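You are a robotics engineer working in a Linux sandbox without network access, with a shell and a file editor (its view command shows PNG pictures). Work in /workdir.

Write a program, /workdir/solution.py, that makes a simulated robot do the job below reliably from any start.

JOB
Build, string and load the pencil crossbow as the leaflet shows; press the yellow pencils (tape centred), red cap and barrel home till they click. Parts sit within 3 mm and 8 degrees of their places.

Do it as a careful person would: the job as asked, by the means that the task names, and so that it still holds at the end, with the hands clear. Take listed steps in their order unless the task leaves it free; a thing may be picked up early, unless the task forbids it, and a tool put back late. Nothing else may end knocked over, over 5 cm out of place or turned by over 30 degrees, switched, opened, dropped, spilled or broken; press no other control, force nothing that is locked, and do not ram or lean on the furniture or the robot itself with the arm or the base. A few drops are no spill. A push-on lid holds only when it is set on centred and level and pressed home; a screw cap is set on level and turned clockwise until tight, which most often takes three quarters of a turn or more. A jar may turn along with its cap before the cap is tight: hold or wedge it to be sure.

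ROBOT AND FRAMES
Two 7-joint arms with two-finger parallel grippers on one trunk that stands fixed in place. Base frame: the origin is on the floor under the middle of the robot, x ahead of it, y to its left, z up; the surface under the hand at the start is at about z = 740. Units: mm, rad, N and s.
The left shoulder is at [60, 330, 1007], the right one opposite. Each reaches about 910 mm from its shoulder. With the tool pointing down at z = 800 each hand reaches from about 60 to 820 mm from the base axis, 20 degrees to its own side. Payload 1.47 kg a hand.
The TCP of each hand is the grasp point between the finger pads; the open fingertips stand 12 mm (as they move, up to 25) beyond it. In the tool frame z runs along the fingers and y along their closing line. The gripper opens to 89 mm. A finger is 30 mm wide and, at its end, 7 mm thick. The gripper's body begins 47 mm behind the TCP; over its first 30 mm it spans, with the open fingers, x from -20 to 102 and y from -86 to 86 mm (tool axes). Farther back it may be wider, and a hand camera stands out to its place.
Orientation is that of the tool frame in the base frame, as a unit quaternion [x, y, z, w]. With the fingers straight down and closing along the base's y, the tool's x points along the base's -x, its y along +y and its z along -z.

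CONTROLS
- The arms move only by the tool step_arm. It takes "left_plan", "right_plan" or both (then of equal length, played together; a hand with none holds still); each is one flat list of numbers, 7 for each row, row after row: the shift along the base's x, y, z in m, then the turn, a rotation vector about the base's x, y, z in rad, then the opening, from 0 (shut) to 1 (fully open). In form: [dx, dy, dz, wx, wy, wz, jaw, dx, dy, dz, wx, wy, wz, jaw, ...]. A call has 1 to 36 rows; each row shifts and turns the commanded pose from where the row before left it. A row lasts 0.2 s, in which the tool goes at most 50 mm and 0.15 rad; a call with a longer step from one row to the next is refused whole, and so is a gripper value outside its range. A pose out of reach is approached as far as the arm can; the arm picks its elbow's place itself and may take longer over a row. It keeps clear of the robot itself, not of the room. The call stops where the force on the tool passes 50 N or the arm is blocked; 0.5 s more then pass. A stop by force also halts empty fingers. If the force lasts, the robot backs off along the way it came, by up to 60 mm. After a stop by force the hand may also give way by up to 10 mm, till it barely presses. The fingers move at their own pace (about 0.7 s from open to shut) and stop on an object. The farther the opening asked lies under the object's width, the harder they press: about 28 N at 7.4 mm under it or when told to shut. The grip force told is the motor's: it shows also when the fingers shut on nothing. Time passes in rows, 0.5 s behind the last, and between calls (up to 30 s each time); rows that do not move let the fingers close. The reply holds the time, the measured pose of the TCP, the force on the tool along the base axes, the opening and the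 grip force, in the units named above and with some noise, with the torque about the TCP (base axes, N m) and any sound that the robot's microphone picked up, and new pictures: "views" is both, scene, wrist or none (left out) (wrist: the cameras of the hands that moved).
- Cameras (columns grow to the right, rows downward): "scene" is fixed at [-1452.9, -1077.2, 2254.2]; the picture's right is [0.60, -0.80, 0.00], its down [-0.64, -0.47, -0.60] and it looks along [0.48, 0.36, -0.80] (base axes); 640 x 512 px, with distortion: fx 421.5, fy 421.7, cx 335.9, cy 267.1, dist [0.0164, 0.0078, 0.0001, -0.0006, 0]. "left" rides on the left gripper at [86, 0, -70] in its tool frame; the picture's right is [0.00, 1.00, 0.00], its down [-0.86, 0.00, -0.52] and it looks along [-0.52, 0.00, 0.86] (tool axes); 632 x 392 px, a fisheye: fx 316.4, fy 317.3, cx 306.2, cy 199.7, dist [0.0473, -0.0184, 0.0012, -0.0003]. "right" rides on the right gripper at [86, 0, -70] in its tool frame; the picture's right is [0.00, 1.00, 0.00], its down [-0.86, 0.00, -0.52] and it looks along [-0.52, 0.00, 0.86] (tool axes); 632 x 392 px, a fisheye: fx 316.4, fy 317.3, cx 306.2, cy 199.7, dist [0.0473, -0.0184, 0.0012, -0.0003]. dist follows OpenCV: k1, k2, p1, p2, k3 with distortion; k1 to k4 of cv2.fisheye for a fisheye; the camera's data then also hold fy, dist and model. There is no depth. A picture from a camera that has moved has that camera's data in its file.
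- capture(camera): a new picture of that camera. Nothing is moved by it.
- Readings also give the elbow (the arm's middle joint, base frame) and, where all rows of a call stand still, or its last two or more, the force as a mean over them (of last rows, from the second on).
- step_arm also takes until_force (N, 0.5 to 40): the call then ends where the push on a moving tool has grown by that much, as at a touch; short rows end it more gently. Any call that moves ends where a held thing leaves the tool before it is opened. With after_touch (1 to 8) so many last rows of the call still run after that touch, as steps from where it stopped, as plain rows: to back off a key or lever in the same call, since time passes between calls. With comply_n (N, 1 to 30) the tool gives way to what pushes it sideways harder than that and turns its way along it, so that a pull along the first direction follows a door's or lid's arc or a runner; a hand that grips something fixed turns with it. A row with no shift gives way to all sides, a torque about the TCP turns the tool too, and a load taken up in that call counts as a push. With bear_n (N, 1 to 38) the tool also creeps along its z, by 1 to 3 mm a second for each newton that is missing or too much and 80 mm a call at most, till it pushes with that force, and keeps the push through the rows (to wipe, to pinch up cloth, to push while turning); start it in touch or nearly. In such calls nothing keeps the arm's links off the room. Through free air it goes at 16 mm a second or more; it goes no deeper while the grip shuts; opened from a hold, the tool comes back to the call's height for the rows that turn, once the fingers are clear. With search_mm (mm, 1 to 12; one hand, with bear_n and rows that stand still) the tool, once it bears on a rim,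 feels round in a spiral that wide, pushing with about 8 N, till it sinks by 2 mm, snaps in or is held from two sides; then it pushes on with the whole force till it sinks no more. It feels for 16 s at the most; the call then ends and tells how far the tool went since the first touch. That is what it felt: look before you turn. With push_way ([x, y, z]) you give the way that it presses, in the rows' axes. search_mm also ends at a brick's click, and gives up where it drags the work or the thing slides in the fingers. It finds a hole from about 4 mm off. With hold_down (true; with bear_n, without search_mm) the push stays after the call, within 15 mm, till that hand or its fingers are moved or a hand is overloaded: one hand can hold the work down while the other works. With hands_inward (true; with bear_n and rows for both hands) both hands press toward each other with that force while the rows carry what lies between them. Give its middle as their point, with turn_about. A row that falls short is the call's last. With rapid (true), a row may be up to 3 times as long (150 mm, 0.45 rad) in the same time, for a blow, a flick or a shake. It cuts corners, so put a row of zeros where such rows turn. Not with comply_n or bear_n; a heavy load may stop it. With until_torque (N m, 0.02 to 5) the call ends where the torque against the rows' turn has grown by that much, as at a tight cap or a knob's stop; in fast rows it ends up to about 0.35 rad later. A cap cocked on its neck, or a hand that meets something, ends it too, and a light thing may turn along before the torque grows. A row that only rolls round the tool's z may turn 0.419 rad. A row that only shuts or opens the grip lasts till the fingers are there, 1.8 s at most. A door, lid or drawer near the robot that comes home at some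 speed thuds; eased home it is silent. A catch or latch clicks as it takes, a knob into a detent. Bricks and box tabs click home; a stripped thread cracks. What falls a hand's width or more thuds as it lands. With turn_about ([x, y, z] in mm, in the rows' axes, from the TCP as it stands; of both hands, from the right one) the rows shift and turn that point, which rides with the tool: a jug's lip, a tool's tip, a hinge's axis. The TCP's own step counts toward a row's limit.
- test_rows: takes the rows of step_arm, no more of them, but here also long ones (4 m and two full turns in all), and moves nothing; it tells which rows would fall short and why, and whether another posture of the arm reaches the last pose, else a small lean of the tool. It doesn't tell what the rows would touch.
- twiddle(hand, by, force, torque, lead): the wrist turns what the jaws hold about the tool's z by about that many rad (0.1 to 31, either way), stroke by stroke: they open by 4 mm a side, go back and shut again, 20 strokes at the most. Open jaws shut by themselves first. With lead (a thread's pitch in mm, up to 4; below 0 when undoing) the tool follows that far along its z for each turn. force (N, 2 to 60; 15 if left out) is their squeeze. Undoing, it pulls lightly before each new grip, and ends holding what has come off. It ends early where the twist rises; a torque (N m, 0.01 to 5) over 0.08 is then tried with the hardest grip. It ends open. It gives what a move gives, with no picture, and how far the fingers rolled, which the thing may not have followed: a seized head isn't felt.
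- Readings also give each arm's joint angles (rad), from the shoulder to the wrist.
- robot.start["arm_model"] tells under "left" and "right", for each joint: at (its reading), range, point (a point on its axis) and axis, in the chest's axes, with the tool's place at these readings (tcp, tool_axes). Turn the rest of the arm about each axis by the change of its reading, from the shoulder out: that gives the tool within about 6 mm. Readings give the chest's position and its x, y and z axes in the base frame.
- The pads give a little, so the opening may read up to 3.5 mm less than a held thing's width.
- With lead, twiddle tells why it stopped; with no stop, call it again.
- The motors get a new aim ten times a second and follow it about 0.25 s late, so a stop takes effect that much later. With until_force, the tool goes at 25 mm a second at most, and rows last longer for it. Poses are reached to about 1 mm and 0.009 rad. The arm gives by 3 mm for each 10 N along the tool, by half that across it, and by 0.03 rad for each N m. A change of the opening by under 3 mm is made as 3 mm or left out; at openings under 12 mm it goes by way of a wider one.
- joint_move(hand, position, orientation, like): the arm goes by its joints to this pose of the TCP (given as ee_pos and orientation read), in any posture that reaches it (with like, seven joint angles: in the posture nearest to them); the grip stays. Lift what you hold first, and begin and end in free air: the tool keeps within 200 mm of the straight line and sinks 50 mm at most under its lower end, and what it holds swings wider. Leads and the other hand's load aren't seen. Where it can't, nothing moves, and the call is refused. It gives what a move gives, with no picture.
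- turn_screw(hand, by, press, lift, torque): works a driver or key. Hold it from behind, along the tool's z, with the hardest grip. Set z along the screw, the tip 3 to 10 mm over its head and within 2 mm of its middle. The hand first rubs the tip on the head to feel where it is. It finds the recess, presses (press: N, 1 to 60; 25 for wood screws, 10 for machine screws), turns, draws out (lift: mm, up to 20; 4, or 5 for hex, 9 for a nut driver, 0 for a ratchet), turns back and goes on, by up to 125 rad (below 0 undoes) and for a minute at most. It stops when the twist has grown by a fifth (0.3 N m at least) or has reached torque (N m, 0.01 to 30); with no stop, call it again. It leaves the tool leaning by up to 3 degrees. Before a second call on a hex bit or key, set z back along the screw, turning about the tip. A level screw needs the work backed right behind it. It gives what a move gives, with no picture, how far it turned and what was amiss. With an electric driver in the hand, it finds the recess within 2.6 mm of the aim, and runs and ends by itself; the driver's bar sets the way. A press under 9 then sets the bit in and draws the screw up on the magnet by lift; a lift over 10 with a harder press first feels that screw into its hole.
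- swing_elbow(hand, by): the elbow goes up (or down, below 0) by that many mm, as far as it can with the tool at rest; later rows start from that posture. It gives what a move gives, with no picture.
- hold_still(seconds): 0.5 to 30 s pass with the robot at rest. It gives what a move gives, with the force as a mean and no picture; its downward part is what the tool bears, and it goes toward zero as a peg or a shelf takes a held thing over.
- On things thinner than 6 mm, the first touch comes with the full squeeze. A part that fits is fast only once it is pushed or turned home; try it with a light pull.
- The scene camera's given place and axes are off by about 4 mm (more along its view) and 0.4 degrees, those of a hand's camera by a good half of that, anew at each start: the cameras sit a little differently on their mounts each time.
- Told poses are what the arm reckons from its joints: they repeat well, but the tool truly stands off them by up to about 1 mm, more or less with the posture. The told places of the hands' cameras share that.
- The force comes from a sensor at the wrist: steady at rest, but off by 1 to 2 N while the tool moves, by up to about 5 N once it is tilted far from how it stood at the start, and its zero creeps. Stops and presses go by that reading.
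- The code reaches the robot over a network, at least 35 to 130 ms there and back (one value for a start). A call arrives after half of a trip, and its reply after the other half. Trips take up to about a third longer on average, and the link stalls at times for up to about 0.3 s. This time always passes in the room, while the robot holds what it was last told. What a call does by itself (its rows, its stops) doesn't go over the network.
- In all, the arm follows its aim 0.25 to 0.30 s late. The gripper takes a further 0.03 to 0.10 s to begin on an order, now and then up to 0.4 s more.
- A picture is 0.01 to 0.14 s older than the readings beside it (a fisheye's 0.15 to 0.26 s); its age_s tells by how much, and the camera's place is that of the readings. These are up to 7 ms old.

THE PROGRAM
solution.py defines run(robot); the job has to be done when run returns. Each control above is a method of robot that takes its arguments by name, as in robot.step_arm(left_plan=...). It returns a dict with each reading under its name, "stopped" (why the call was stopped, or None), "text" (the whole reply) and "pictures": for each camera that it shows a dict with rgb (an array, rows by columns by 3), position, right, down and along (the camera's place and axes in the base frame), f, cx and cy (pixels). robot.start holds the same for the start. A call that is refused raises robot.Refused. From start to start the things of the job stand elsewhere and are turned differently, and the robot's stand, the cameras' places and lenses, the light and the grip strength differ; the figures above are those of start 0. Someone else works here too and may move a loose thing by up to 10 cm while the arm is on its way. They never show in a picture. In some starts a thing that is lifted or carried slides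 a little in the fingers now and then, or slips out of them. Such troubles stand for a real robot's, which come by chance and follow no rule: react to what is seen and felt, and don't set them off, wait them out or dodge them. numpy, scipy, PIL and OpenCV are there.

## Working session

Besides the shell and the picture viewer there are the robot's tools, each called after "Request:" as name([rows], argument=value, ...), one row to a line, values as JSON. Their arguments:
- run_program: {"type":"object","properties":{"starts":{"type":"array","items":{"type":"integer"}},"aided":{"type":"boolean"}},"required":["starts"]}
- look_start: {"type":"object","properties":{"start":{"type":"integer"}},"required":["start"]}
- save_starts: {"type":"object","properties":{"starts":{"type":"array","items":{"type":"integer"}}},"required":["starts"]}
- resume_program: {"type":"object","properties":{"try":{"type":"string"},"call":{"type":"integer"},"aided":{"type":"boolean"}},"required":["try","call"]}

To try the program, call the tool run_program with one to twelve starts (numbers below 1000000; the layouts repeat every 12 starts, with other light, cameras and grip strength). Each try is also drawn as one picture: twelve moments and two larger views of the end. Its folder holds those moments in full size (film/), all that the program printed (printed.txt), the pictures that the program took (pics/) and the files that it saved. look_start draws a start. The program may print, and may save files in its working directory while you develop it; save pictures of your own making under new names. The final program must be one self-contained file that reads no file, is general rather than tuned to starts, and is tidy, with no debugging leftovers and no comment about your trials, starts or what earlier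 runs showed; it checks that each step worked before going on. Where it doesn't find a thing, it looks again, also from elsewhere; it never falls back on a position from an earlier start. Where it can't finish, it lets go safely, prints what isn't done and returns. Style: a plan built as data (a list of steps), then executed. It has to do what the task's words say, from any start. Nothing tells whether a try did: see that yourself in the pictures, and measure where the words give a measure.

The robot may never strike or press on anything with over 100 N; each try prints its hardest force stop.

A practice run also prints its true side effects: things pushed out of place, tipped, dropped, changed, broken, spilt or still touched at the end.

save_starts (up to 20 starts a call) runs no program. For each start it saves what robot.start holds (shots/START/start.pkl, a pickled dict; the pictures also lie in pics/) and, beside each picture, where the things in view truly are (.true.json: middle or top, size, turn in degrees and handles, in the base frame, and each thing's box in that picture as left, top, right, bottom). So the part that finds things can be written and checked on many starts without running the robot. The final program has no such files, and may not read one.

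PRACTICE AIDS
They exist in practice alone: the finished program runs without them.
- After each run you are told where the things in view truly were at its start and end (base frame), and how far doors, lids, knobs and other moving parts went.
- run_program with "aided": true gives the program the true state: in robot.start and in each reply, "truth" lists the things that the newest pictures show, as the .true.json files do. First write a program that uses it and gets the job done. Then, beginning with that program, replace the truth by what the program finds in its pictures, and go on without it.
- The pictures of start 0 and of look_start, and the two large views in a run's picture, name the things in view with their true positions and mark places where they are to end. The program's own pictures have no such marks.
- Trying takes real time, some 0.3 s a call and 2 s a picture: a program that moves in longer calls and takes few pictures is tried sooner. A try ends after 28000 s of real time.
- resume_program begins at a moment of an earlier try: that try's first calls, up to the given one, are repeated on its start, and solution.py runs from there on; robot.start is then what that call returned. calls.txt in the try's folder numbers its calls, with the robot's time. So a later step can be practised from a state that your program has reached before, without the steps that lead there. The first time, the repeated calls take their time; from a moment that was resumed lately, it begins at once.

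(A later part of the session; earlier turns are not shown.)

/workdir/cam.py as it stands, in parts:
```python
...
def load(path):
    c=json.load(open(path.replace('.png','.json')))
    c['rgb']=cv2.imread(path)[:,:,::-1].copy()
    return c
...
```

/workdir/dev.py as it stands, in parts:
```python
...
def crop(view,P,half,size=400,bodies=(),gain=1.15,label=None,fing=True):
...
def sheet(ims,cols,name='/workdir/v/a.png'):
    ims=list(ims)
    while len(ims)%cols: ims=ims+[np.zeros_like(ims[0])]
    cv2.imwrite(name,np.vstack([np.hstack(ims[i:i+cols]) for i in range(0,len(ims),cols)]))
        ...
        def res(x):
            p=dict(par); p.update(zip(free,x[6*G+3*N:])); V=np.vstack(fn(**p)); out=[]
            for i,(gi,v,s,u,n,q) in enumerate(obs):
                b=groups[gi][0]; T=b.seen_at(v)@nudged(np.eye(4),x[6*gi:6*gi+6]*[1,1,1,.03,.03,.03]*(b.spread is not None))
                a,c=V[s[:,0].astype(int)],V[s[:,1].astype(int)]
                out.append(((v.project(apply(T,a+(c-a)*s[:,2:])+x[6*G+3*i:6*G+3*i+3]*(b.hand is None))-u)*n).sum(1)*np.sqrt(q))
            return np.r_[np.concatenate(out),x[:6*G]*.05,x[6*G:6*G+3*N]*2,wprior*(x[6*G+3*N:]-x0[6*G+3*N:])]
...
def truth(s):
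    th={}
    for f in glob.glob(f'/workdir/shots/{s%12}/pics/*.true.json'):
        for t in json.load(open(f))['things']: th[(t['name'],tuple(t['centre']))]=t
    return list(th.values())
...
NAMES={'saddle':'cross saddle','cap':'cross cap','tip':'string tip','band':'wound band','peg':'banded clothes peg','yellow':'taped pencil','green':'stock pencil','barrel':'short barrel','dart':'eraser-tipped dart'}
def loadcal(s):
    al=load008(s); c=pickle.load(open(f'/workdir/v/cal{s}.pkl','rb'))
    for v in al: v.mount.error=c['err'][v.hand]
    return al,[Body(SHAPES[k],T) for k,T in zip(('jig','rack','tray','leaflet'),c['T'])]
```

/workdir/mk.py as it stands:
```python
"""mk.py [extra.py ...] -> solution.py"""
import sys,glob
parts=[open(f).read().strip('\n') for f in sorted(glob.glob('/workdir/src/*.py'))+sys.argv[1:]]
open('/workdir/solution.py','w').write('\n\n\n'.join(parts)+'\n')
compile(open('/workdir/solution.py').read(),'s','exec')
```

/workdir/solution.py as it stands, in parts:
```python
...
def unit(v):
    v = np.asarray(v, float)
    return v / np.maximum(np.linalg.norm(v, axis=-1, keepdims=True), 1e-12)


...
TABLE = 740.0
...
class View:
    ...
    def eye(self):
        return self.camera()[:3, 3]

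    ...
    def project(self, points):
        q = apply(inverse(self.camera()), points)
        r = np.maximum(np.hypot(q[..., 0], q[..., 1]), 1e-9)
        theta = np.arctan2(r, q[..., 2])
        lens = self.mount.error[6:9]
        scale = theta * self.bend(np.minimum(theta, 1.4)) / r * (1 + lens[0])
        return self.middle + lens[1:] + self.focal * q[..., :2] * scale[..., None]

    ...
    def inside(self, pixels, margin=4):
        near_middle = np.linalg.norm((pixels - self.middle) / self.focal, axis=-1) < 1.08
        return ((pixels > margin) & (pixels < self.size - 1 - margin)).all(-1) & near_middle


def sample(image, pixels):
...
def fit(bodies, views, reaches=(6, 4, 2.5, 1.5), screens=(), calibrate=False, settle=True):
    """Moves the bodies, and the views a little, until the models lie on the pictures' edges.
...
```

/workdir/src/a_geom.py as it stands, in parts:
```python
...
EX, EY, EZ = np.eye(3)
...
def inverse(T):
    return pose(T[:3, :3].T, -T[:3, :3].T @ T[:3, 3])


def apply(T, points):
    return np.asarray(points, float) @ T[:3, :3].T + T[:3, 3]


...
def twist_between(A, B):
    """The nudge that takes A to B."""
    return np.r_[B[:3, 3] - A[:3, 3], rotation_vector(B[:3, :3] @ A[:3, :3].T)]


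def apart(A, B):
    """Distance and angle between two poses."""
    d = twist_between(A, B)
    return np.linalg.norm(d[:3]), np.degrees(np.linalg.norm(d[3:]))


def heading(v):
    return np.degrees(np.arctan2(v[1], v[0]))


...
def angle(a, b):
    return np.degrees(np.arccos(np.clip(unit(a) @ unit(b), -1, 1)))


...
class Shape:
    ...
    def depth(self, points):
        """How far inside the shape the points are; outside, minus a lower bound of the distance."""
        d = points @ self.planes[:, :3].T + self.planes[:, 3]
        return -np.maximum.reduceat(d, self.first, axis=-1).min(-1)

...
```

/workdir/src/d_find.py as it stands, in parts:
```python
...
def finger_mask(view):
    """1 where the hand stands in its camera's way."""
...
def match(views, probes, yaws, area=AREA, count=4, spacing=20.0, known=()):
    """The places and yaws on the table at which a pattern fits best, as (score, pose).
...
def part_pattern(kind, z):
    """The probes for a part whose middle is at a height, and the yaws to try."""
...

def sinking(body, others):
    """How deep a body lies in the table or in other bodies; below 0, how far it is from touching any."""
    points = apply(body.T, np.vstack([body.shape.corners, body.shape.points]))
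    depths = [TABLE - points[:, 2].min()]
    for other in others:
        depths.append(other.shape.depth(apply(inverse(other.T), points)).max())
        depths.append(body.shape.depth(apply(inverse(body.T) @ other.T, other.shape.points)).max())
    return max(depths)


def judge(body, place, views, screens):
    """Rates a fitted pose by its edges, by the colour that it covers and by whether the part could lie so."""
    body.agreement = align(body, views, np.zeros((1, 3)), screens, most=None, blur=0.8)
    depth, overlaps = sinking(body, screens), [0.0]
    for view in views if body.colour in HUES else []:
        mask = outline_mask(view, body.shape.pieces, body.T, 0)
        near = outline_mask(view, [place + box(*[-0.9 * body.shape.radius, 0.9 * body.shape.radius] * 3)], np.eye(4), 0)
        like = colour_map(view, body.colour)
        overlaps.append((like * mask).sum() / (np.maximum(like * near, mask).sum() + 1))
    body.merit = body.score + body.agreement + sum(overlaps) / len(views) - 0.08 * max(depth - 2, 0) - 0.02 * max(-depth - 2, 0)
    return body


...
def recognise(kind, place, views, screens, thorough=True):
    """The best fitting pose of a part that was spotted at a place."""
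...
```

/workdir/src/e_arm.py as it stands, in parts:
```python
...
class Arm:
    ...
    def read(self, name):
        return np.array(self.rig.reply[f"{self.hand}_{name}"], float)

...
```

```bash
cd /workdir && git add -A src mk.py dev.py x0.py >/dev/null 2>&1; git commit -qm "state" ; cat > t.py <<'E'
from dev import *
ims=[]
for s in range(12):
    al,F=loadcal(s); vs=[v for v in al if v.tag=='survey']
    x,y=np.meshgrid(np.arange(900,200,-1.5),np.arange(680,-520,-1.5),indexing='ij'); P=np.dstack([x,y,np.full(x.shape,752.)])
    best=np.zeros(x.shape); im=np.zeros(x.shape+(3,),np.uint8)
    for v in vs:
        px=v.project(P); w=v.inside(px)*(1-sample(finger_mask(v),px))*unit(v.eye()-P)[...,2]/np.linalg.norm(v.eye()-P,axis=2)
        m=w>best; im[m]=sample(v.rgb,px)[m][:,::-1]; best=np.maximum(best,w)
    cv2.putText(im,str(s),(5,25),0,1,(0,0,255),2); ims.append(im)
sheet(ims[:6],2,'v/a.png'); sheet(ims[6:],2,'v/b.png')
E
python t.py; ls v | head -80; sed -n 1,200p runs/008_start0/solution.py | tail -0; grep -n "def run" -A70 runs/008_start0/solution.py
```

```text
a.png
b.png
cal0.pkl
cal1.pkl
cal10.pkl
cal11.pkl
cal2.pkl
cal3.pkl
cal4.pkl
cal5.pkl
cal6.pkl
cal7.pkl
cal8.pkl
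cal9.pkl
leaf0.png
leaf1.png
leaf2.png
m0.png
m0b.png
m1.png
m1b.png
o1
o2
panel1.png
panel10.png
panel11.png
panel12.png
panel2.png
panel3.png
panel4.png
panel5.png
panel6.png
panel7.png
panel8.png
panel9.png
parts0.pkl
parts1.pkl
parts10.pkl
parts11.pkl
parts2.pkl
parts3.pkl
parts4.pkl
parts5.pkl
parts6.pkl
parts7.pkl
parts8.pkl
parts9.pkl
692:def run(robot):
693-    t0=time.time()
694-    robot=Proxy(robot); rig=Rig(robot); L,R=rig.arms['left'],rig.arms['right']
695-    th={}
696-    import json,glob
697-    s=int(os.getcwd().split('start')[-1].split('_')[0])
698-    for f in glob.glob(f'/workdir/shots/{s%12}/pics/*.true.json'):
699-        for t in json.load(open(f))['things']: th[(t['name'],tuple(t['centre']))]=t
700-    for a in (L,R): keep(a.view(robot.start['pictures'][a.hand]),'start')
701-    R.move(PARK['right'])
702-    for x,y,z in [(330,450,990),(330,150,990),(560,130,1045),(560,430,1045)]: keep(L.look(shift(x,y,z)@DOWN),'survey')
703-    L.move(PARK['left'])
704-    for x,y,z in [(330,-340,990),(330,-80,990),(560,-100,1045),(560,-340,1045)]: keep(R.look(shift(x,y,z)@DOWN),'survey')
705-    jig=[t for t in th.values() if 'jig' in t['name']][0]
706-    J=shift(*jig['centre'][:2],740)@turn(EZ,jig['yaw'])@shift(45)
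707-    def close(a,P,tag,specs):
708-        first=True
709-        yaw0=heading(np.array(P)-SHOULDER[a.hand])
710-        for dy,pitch,polar,side,dist in specs:
711-            for more in (0,8,16,24):
712-                T=eye_pose(a,P,yaw0+dy,pitch+more,polar,side,dist+more*1.5)
713-                if within_reach(a.hand,T): break
714-            if first: travel(a,T,900,rest=1); v=a.look()
715-            else: v=a.look(T)
716-            first=False; keep(v,tag,P=P)
717-    for a,sg in ((R,-1),(L,1)):
718-        close(a,apply(J,[-10,0,55]),'jig',[(0,0,20,0,200),(0,25,25,0,170),(sg*50,0,30,20,150),(sg*100,0,35,-15,150)])
719-        for t in th.values():
720-            n=t['name'].split()[-1]
721-            if n in('saddle','cap','band','peg','tip') and (t['centre'][1]>60)==(sg>0):
722-                close(a,np.array(t['centre']),n,[(0,0,18,-28,165),(0,0,18,28,165),(0,0,40,0,165)])
723-        if sg>0:
724-            t=[t for t in th.values() if 'dart' in t['name']][0]
725-            close(a,np.array(t['centre'])+[65,60,0],'rack',[(0,0,22,-25,210),(0,0,22,25,210)])
726-        travel(a,PARK[a.hand],950)
727-    print('real',time.time()-t0,'sim',rig.reply['clock'],'calls',robot.n)bash: git: command not found
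```

View /workdir/v/a.png

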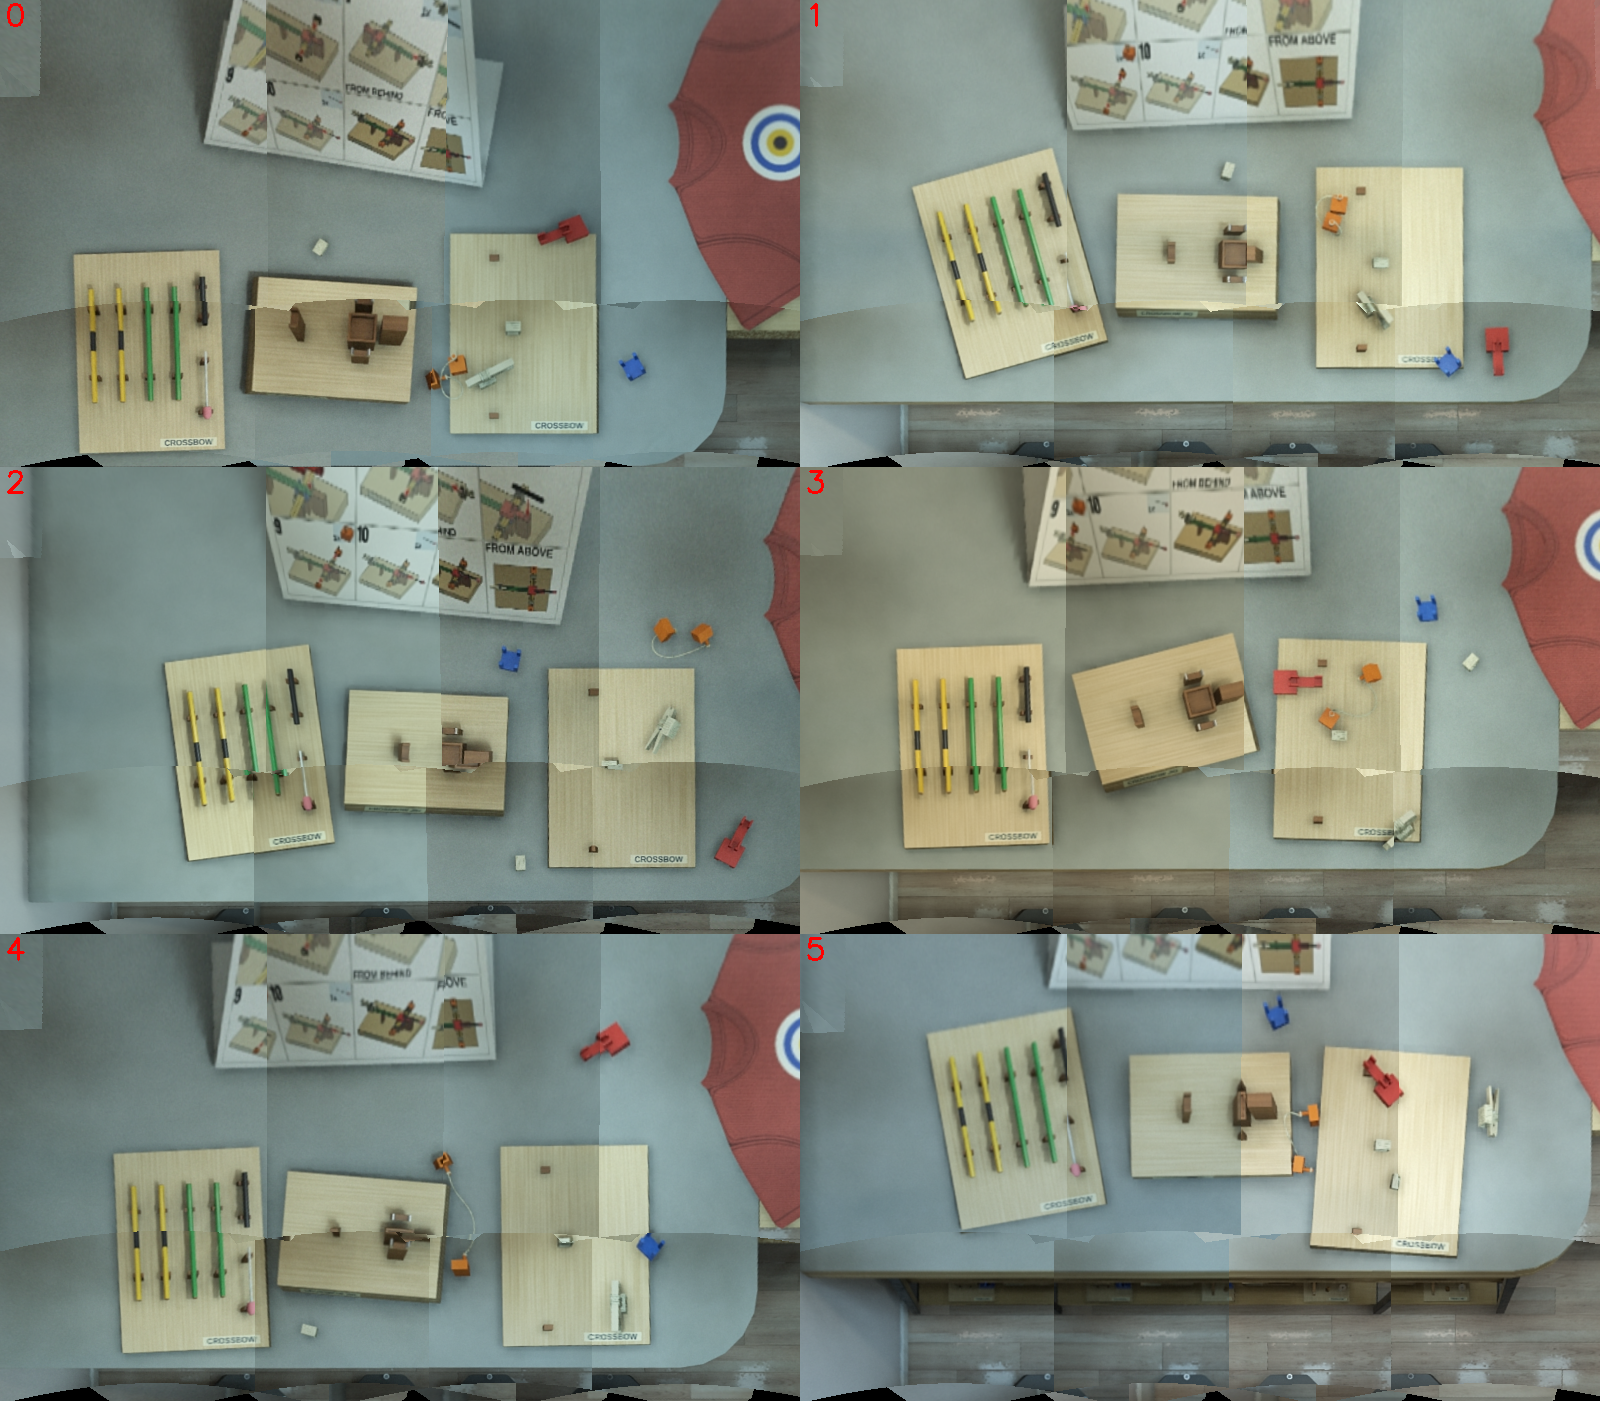

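View /workdir/v/b.png

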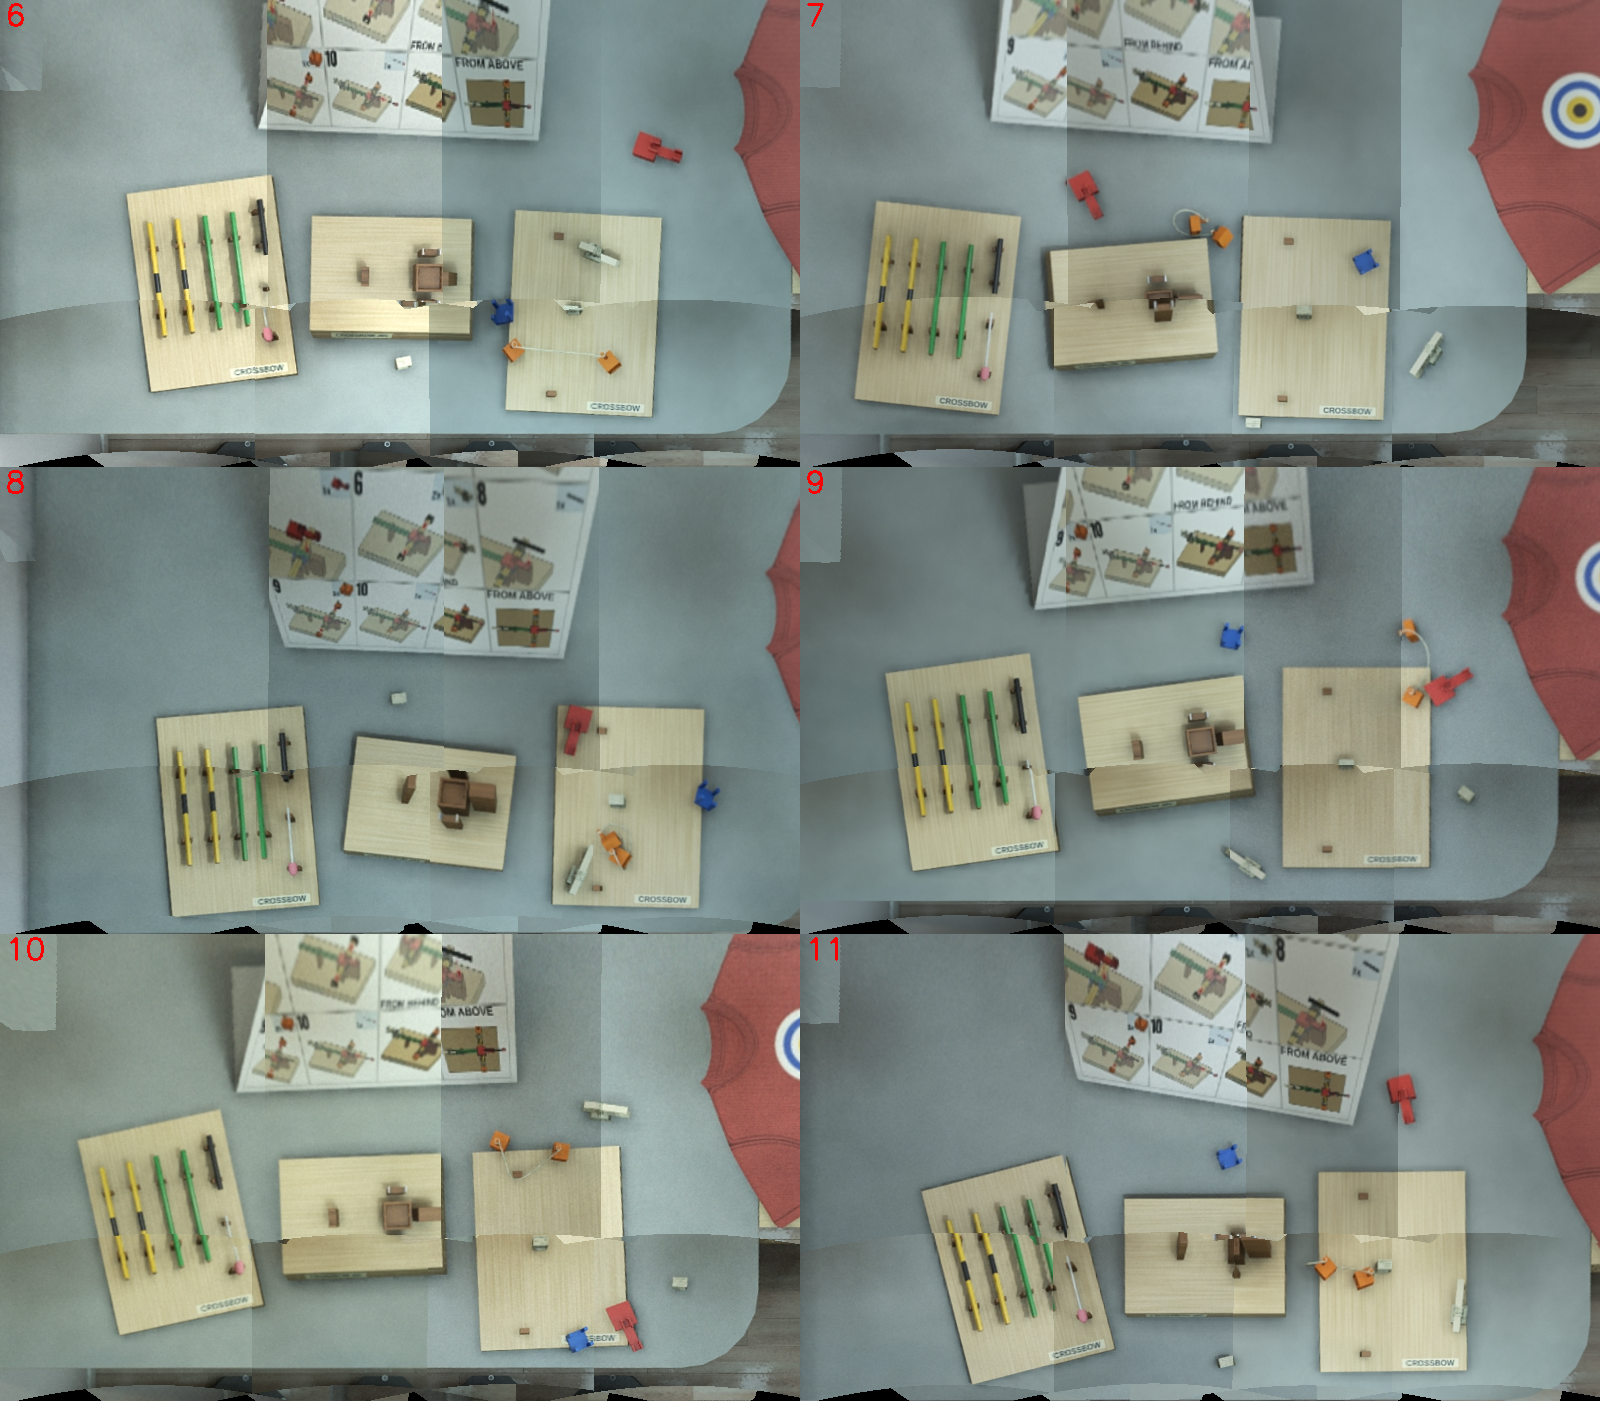

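```bash
cd /workdir && python - <<'E'
import re
s=open('src/d_find.py').read()
old=s[s.index("def sinking("):s.index("def judge(")]
new='''def sinking(body, others):
    """How deep a body lies in the table or in other bodies; below 0, how far it is from touching any."""
    points = apply(body.T, np.vstack([body.shape.corners, body.shape.points]))
    depths = [TABLE - points[:, 2].min()]
    for other in others:
        depths.append(other.shape.depth(apply(inverse(other.T), points)).max())
        depths.append(body.shape.depth(apply(inverse(body.T) @ other.T, other.shape.points)).max())
    return max(depths)


'''
E
python - <<'E'
import os; os.chdir('/workdir')
from importlib import import_module
import sys; sys.path.insert(0,'/workdir')
from dev import *
for s in range(12):
    print(s,[(t['centre'],t['yaw'],t['tilt']) for t in truth(s) if t['name']==NAMES['tip']])
print(truth(0)[0])
E
```

```text
0 [([333.0, 24.0, 751.0], 16.0, 90), ([350.0, -7.0, 763.0], 101.0, 0)]
1 [([565.0, -117.0, 764.0], -109.0, 4), ([591.0, -126.0, 763.0], 82.0, 0)]
2 [([658.0, -323.0, 750.0], 111.0, 124), ([646.0, -377.0, 748.0], 127.0, 135)]
3 [([523.0, -112.0, 763.0], 56.0, 0), ([587.0, -170.0, 757.0], 18.0, 135)]
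4 [([552.0, 13.0, 751.0], -65.0, 90), ([406.0, -11.0, 751.0], -111.0, 90)]
5 [([626.0, -81.0, 751.0], -23.0, 90), ([552.0, -74.0, 753.0], -10.0, 90)]
6 [([369.0, -90.0, 766.0], 132.0, 18), ([355.0, -235.0, 763.0], 129.0, 0)]
7 [([562.0, 81.0, 752.0], 5.0, 90), ([547.0, 51.0, 748.0], -37.0, 135)]
8 [([340.0, -236.0, 767.0], -149.0, 47), ([313.0, -251.0, 765.0], 147.0, 6)]
9 [([651.0, -227.0, 751.0], 15.0, 90), ([553.0, -239.0, 763.0], 61.0, 0)]
10 [([588.0, -70.0, 763.0], -113.0, 0), ([573.0, -159.0, 763.0], 171.0, 0)]
11 [([381.0, -163.0, 763.0], 20.0, 0), ([395.0, -107.0, 765.0], 132.0, 4)]
{'name': 'crossbow jig', 'centre': [391.0, 184.0, 774.0], 'size': [240.0, 175.0, 68.0], 'yaw': -94.0, 'tilt': 0, 'foot_top_z': [740.0, 808.0], 'box': [80, -35, 322, 149]}
```

View /workdir/v/leaf1.png

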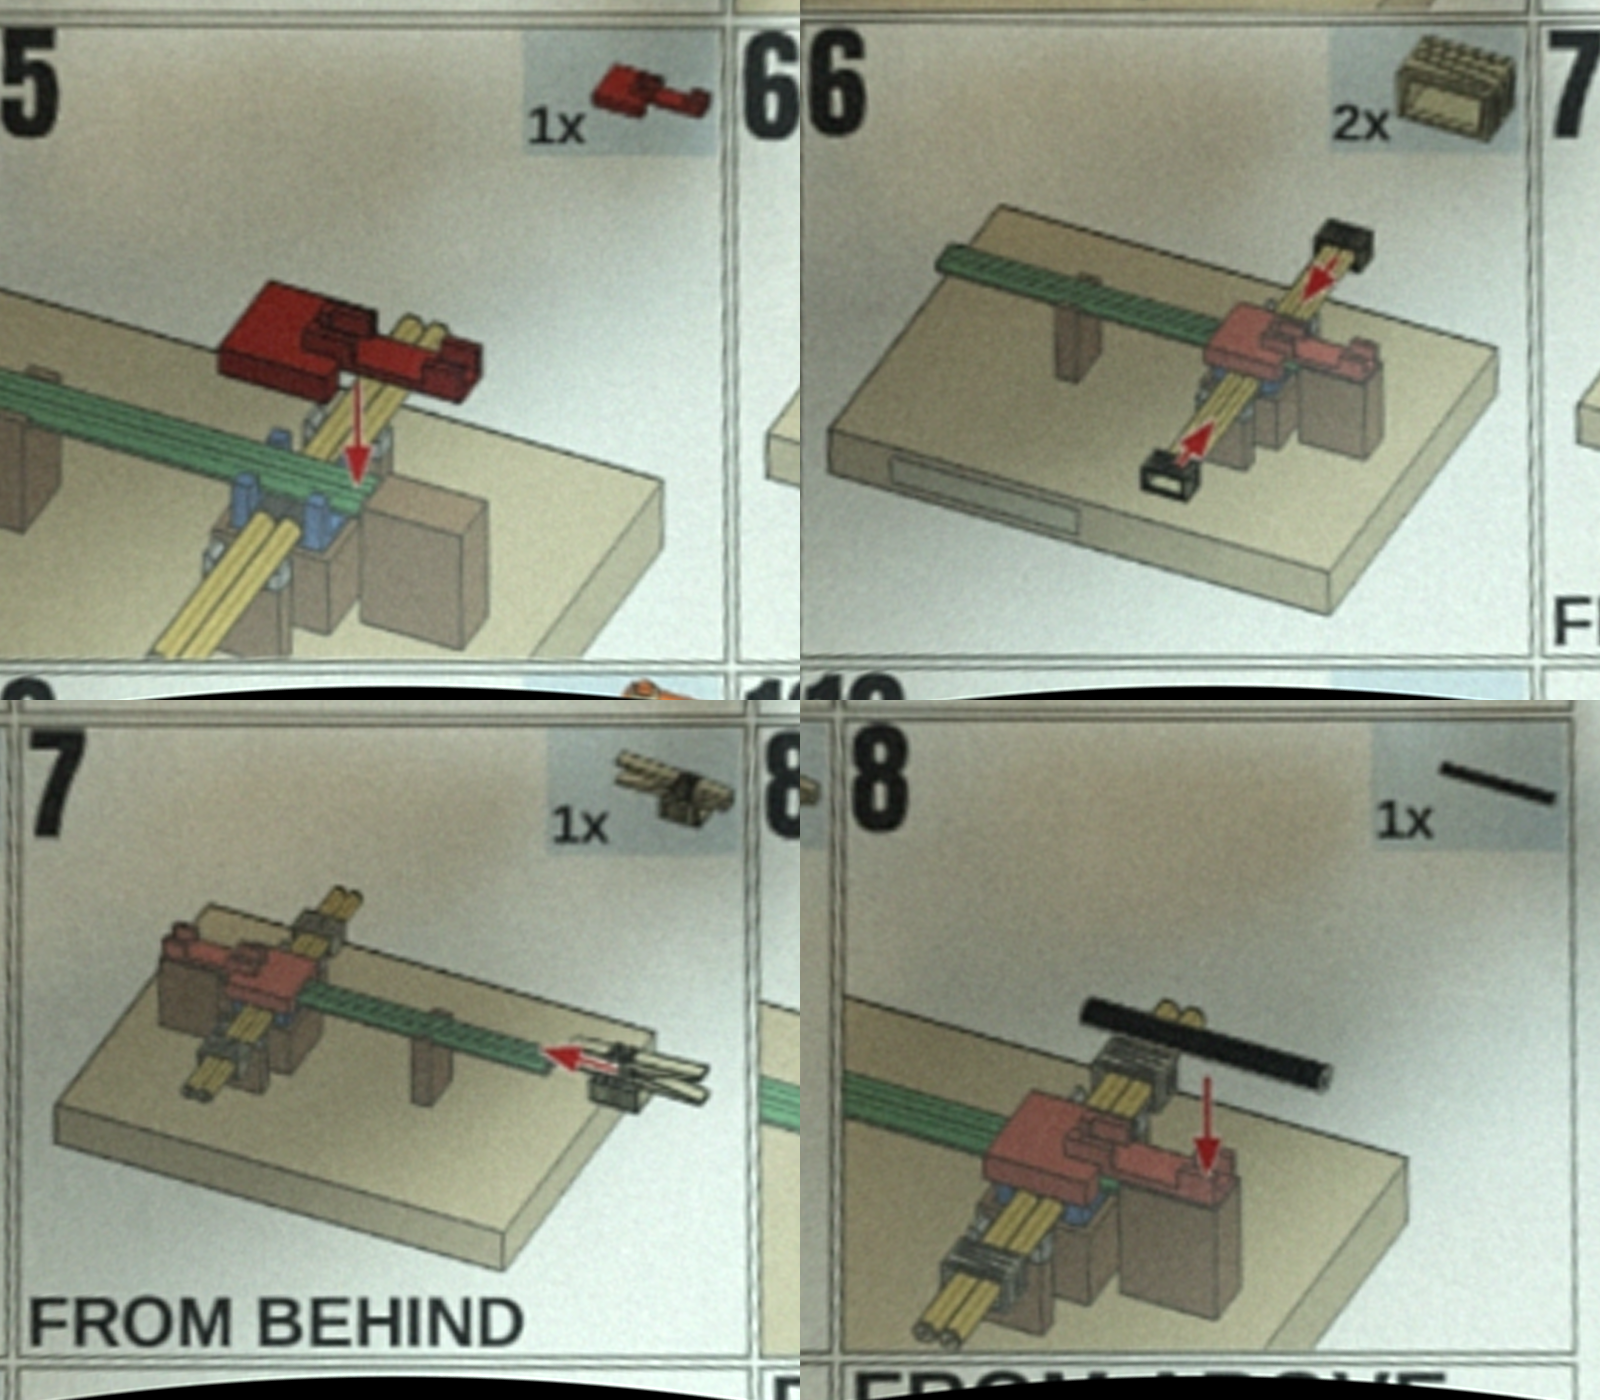

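```bash
cd /workdir && mkdir -p bak && cp -r src bak/src_a && sed -i 's/- 0.08 \* max(depth - 2, 0)/- 0.2 * max(depth - 1.5, 0)/' src/d_find.py && cat > t6.py <<'E'
from dev import *
for s in map(int,sys.argv[1:]):
    al,F=loadcal(s); res=[]; k='tip'
    V=[v for v in al if v.tag==k]
    for i in range(0,len(V),3):
        vs=V[i:i+3]; t0=time.time()
        P=np.array(vs[0].raw['P'],float)
        tt=min([t for t in truth(s) if t['name']==NAMES[k]],key=lambda t:np.linalg.norm(t['centre']-P))
        sv=[v for v in al if v.tag=='survey']
        pr,yaws=part_pattern(k,17); Q=match(sv,pr,yaws,area=(P[0]-15,P[0]+15,P[1]-15,P[1]+15),count=1)[0][1][:3,3]+[0,0,17]
        bs=recognise(k,Q,vs,F); b=bs[0]
        other=[c for c in bs if apart(b.T,c.T)[1]>10]
        fit([b],vs,(2,1.5),F); tilt=angle(b.T[:3,2],EZ)
        print(s,k,'err',apply(b.T,b.shape.centre)-tt['centre'],'tilt',round(tilt),tt['tilt'],'yaw',round(heading(b.T[:3,0])),tt['yaw'],'xz',b.T[2,:3],'merit',round(b.merit,2),round(b.agreement,2),round(b.score,2),'n',len(bs)-len(other),'next',[(round(float(c.merit),2),round(float(c.score),2),rel(b.T,c.T)[3:].round()) for c in other[:1]],round(time.time()-t0,1),flush=True)
        res.append([crop(v,P,28,260,[b] if j else [],label=s) for v,j in ((vs[0],0),(vs[0],1),(vs[1],0))])
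    pickle.dump(res,open(f'v/tips{s}.pkl','wb'))
E
cat >> dev.py <<'E'
def rel(A,B):
    d=twist_between(np.eye(4),inverse(A)@B); return np.r_[d[:3],np.degrees(d[3:])]
E
export OMP_NUM_THREADS=1; python t6.py 0 1 2 3 4 5 > v/o1 & python t6.py 6 7 8 9 10 11 > v/o2; wait; cat v/o1 v/o2
python - <<'E'
from dev import *
for n,r in (('a',range(6)),('b',range(6,12))):
    sheet([im for s in r for t in pickle.load(open(f'v/tips{s}.pkl','rb')) for im in t],6,f'v/{n}.png')
E
```

```text
0 tip err [ 0.44 -0.47  1.48] tilt 90 90 yaw 174 16.0 xz [ 1.   -0.01  0.  ] merit 1.7 0.47 0.68 n 3 next [(1.64, 0.51, array([ -0.,   1., -90.]))] 5.5
0 tip err [ 0.45 -0.27  0.42] tilt 1 0 yaw -169 101.0 xz [-0.01  0.    1.  ] merit 2.02 0.55 0.74 n 4 next [(1.88, 0.6, array([-0.,  0., 90.]))] 5.4
1 tip err [-0.04  0.42  0.72] tilt 4 4 yaw -19 -109.0 xz [-0.05  0.04  1.  ] merit 1.84 0.56 0.77 n 7 next [(1.64, 0.63, array([-0.,  0., 90.]))] 5.6
1 tip err [ 0.3  -0.75  0.33] tilt 1 0 yaw 172 82.0 xz [-0.01 -0.01  1.  ] merit 1.77 0.5 0.68 n 6 next [(1.57, 0.55, array([ -0.,  -0., 180.]))] 5.5
2 tip err [-0.55  1.46  1.73] tilt 125 124 yaw 30 111.0 xz [ 0.1   0.82 -0.57] merit 2.12 0.64 0.69 n 4 next [(1.93, 0.54, array([  0.,  -1., -90.]))] 5.4
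2 tip err [0.86 2.   1.11] tilt 135 135 yaw 37 127.0 xz [-0.7   0.   -0.71] merit 1.9 0.51 0.65 n 3 next [(1.5, 0.44, array([-1., -3., 85.]))] 5.3
3 tip err [ 0.16 -0.65  0.92] tilt 0 0 yaw 146 56.0 xz [-0. -0.  1.] merit 1.76 0.42 0.57 n 6 next [(1.43, 0.45, array([  0.,  -1., -90.]))] 5.4
3 tip err [0.14 0.51 0.36] tilt 135 135 yaw -71 18.0 xz [-0.71 -0.01 -0.71] merit 2.12 0.63 0.79 n 5 next [(1.73, 0.47, array([-126.,  127.,   -2.]))] 5.2
4 tip err [ 0.65 -0.35  1.58] tilt 90 90 yaw 141 -65.0 xz [ 1. -0. -0.] merit 1.75 0.45 0.56 n 3 next [(1.69, 0.5, array([180.,   0.,  -0.]))] 5.5
4 tip err [-0.15 -0.29  0.52] tilt 90 90 yaw 92 -111.0 xz [0.   1.   0.01] merit 2.27 0.61 0.83 n 4 next [(1.99, 0.71, array([  0.,   0., -90.]))] 5.4
5 tip err [-0.29 -0.86  1.05] tilt 90 90 yaw -172 -23.0 xz [-0.  1.  0.] merit 2.05 0.57 0.74 n 4 next [(1.86, 0.61, array([ -1.,  -0., -90.]))] 5.4
5 tip err [ 0.45 -0.34  1.44] tilt 90 90 yaw -8 -10.0 xz [0.13 0.99 0.  ] merit 2.05 0.55 0.78 n 4 next [(1.72, 0.65, array([  0.,   0., -90.]))] 5.3
6 tip err [1.05 0.1  0.55] tilt 17 18 yaw -138 132.0 xz [-0.29  0.01  0.96] merit 2.07 0.6 0.79 n 1 next [(1.98, 0.71, array([180.,   1.,  -4.]))] 5.6
6 tip err [ 0.23 -0.33  0.46] tilt 0 0 yaw -141 129.0 xz [-0.  0.  1.] merit 1.85 0.53 0.65 n 4 next [(1.66, 0.41, array([  1.,   1., -92.]))] 5.6
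7 tip err [-0.49 -0.92 -0.94] tilt 136 135 yaw -127 -37.0 xz [-0.7   0.   -0.72] merit 2.01 0.55 0.69 n 3 next [(1.75, 0.45, array([11., -1., -6.]))] 5.8
7 tip err [0.52 0.34 1.24] tilt 90 90 yaw -175 5.0 xz [ 0.08 -1.    0.  ] merit 1.82 0.48 0.7 n 3 next [(1.73, 0.64, array([ 0.,  0., 90.]))] 5.5
8 tip err [ 0.65 -0.67  0.29] tilt 48 47 yaw -59 -149.0 xz [ 0.   -0.74  0.67] merit 1.89 0.57 0.75 n 1 next [(1.73, 0.63, array([127., 127.,  -0.]))] 5.3
8 tip err [ 0.84 -0.2  -0.71] tilt 5 6 yaw -123 147.0 xz [0.09 0.01 1.  ] merit 1.67 0.47 0.67 n 4 next [(1.53, 0.56, array([ 0.,  1., 90.]))] 5.5
9 tip err [1.   0.67 0.56] tilt 90 90 yaw 42 15.0 xz [-1.   -0.01  0.  ] merit 1.63 0.43 0.63 n 4 next [(1.41, 0.39, array([ 0., -0., 90.]))] 5.4
9 tip err [0.21 0.31 1.23] tilt 1 0 yaw 151 61.0 xz [ 0.01 -0.01  1.  ] merit 2.03 0.52 0.7 n 4 next [(1.89, 0.57, array([ -0.,   2., -90.]))] 5.4
10 tip err [ 0.62 -0.08  0.03] tilt 0 0 yaw -24 -113.0 xz [0. 0. 1.] merit 2.18 0.6 0.81 n 4 next [(2.03, 0.67, array([-1., -0., 90.]))] 5.3
10 tip err [ 0.64 -0.28  0.11] tilt 1 0 yaw -100 171.0 xz [0.01 0.01 1.  ] merit 1.95 0.55 0.75 n 6 next [(1.74, 0.49, array([ 1., -0., 90.]))] 5.4
11 tip err [ 0.6  -0.03  1.16] tilt 0 0 yaw 110 20.0 xz [ 0.01 -0.    1.  ] merit 2.19 0.6 0.79 n 4 next [(2.01, 0.67, array([ -0.,   0., -90.]))] 5.2
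11 tip err [0.71 0.37 0.44] tilt 4 4 yaw -138 132.0 xz [-0.04  0.06  1.  ] merit 2.14 0.58 0.75 n 6 next [(1.96, 0.59, array([  -0.,    1., -180.]))] 5.3
```

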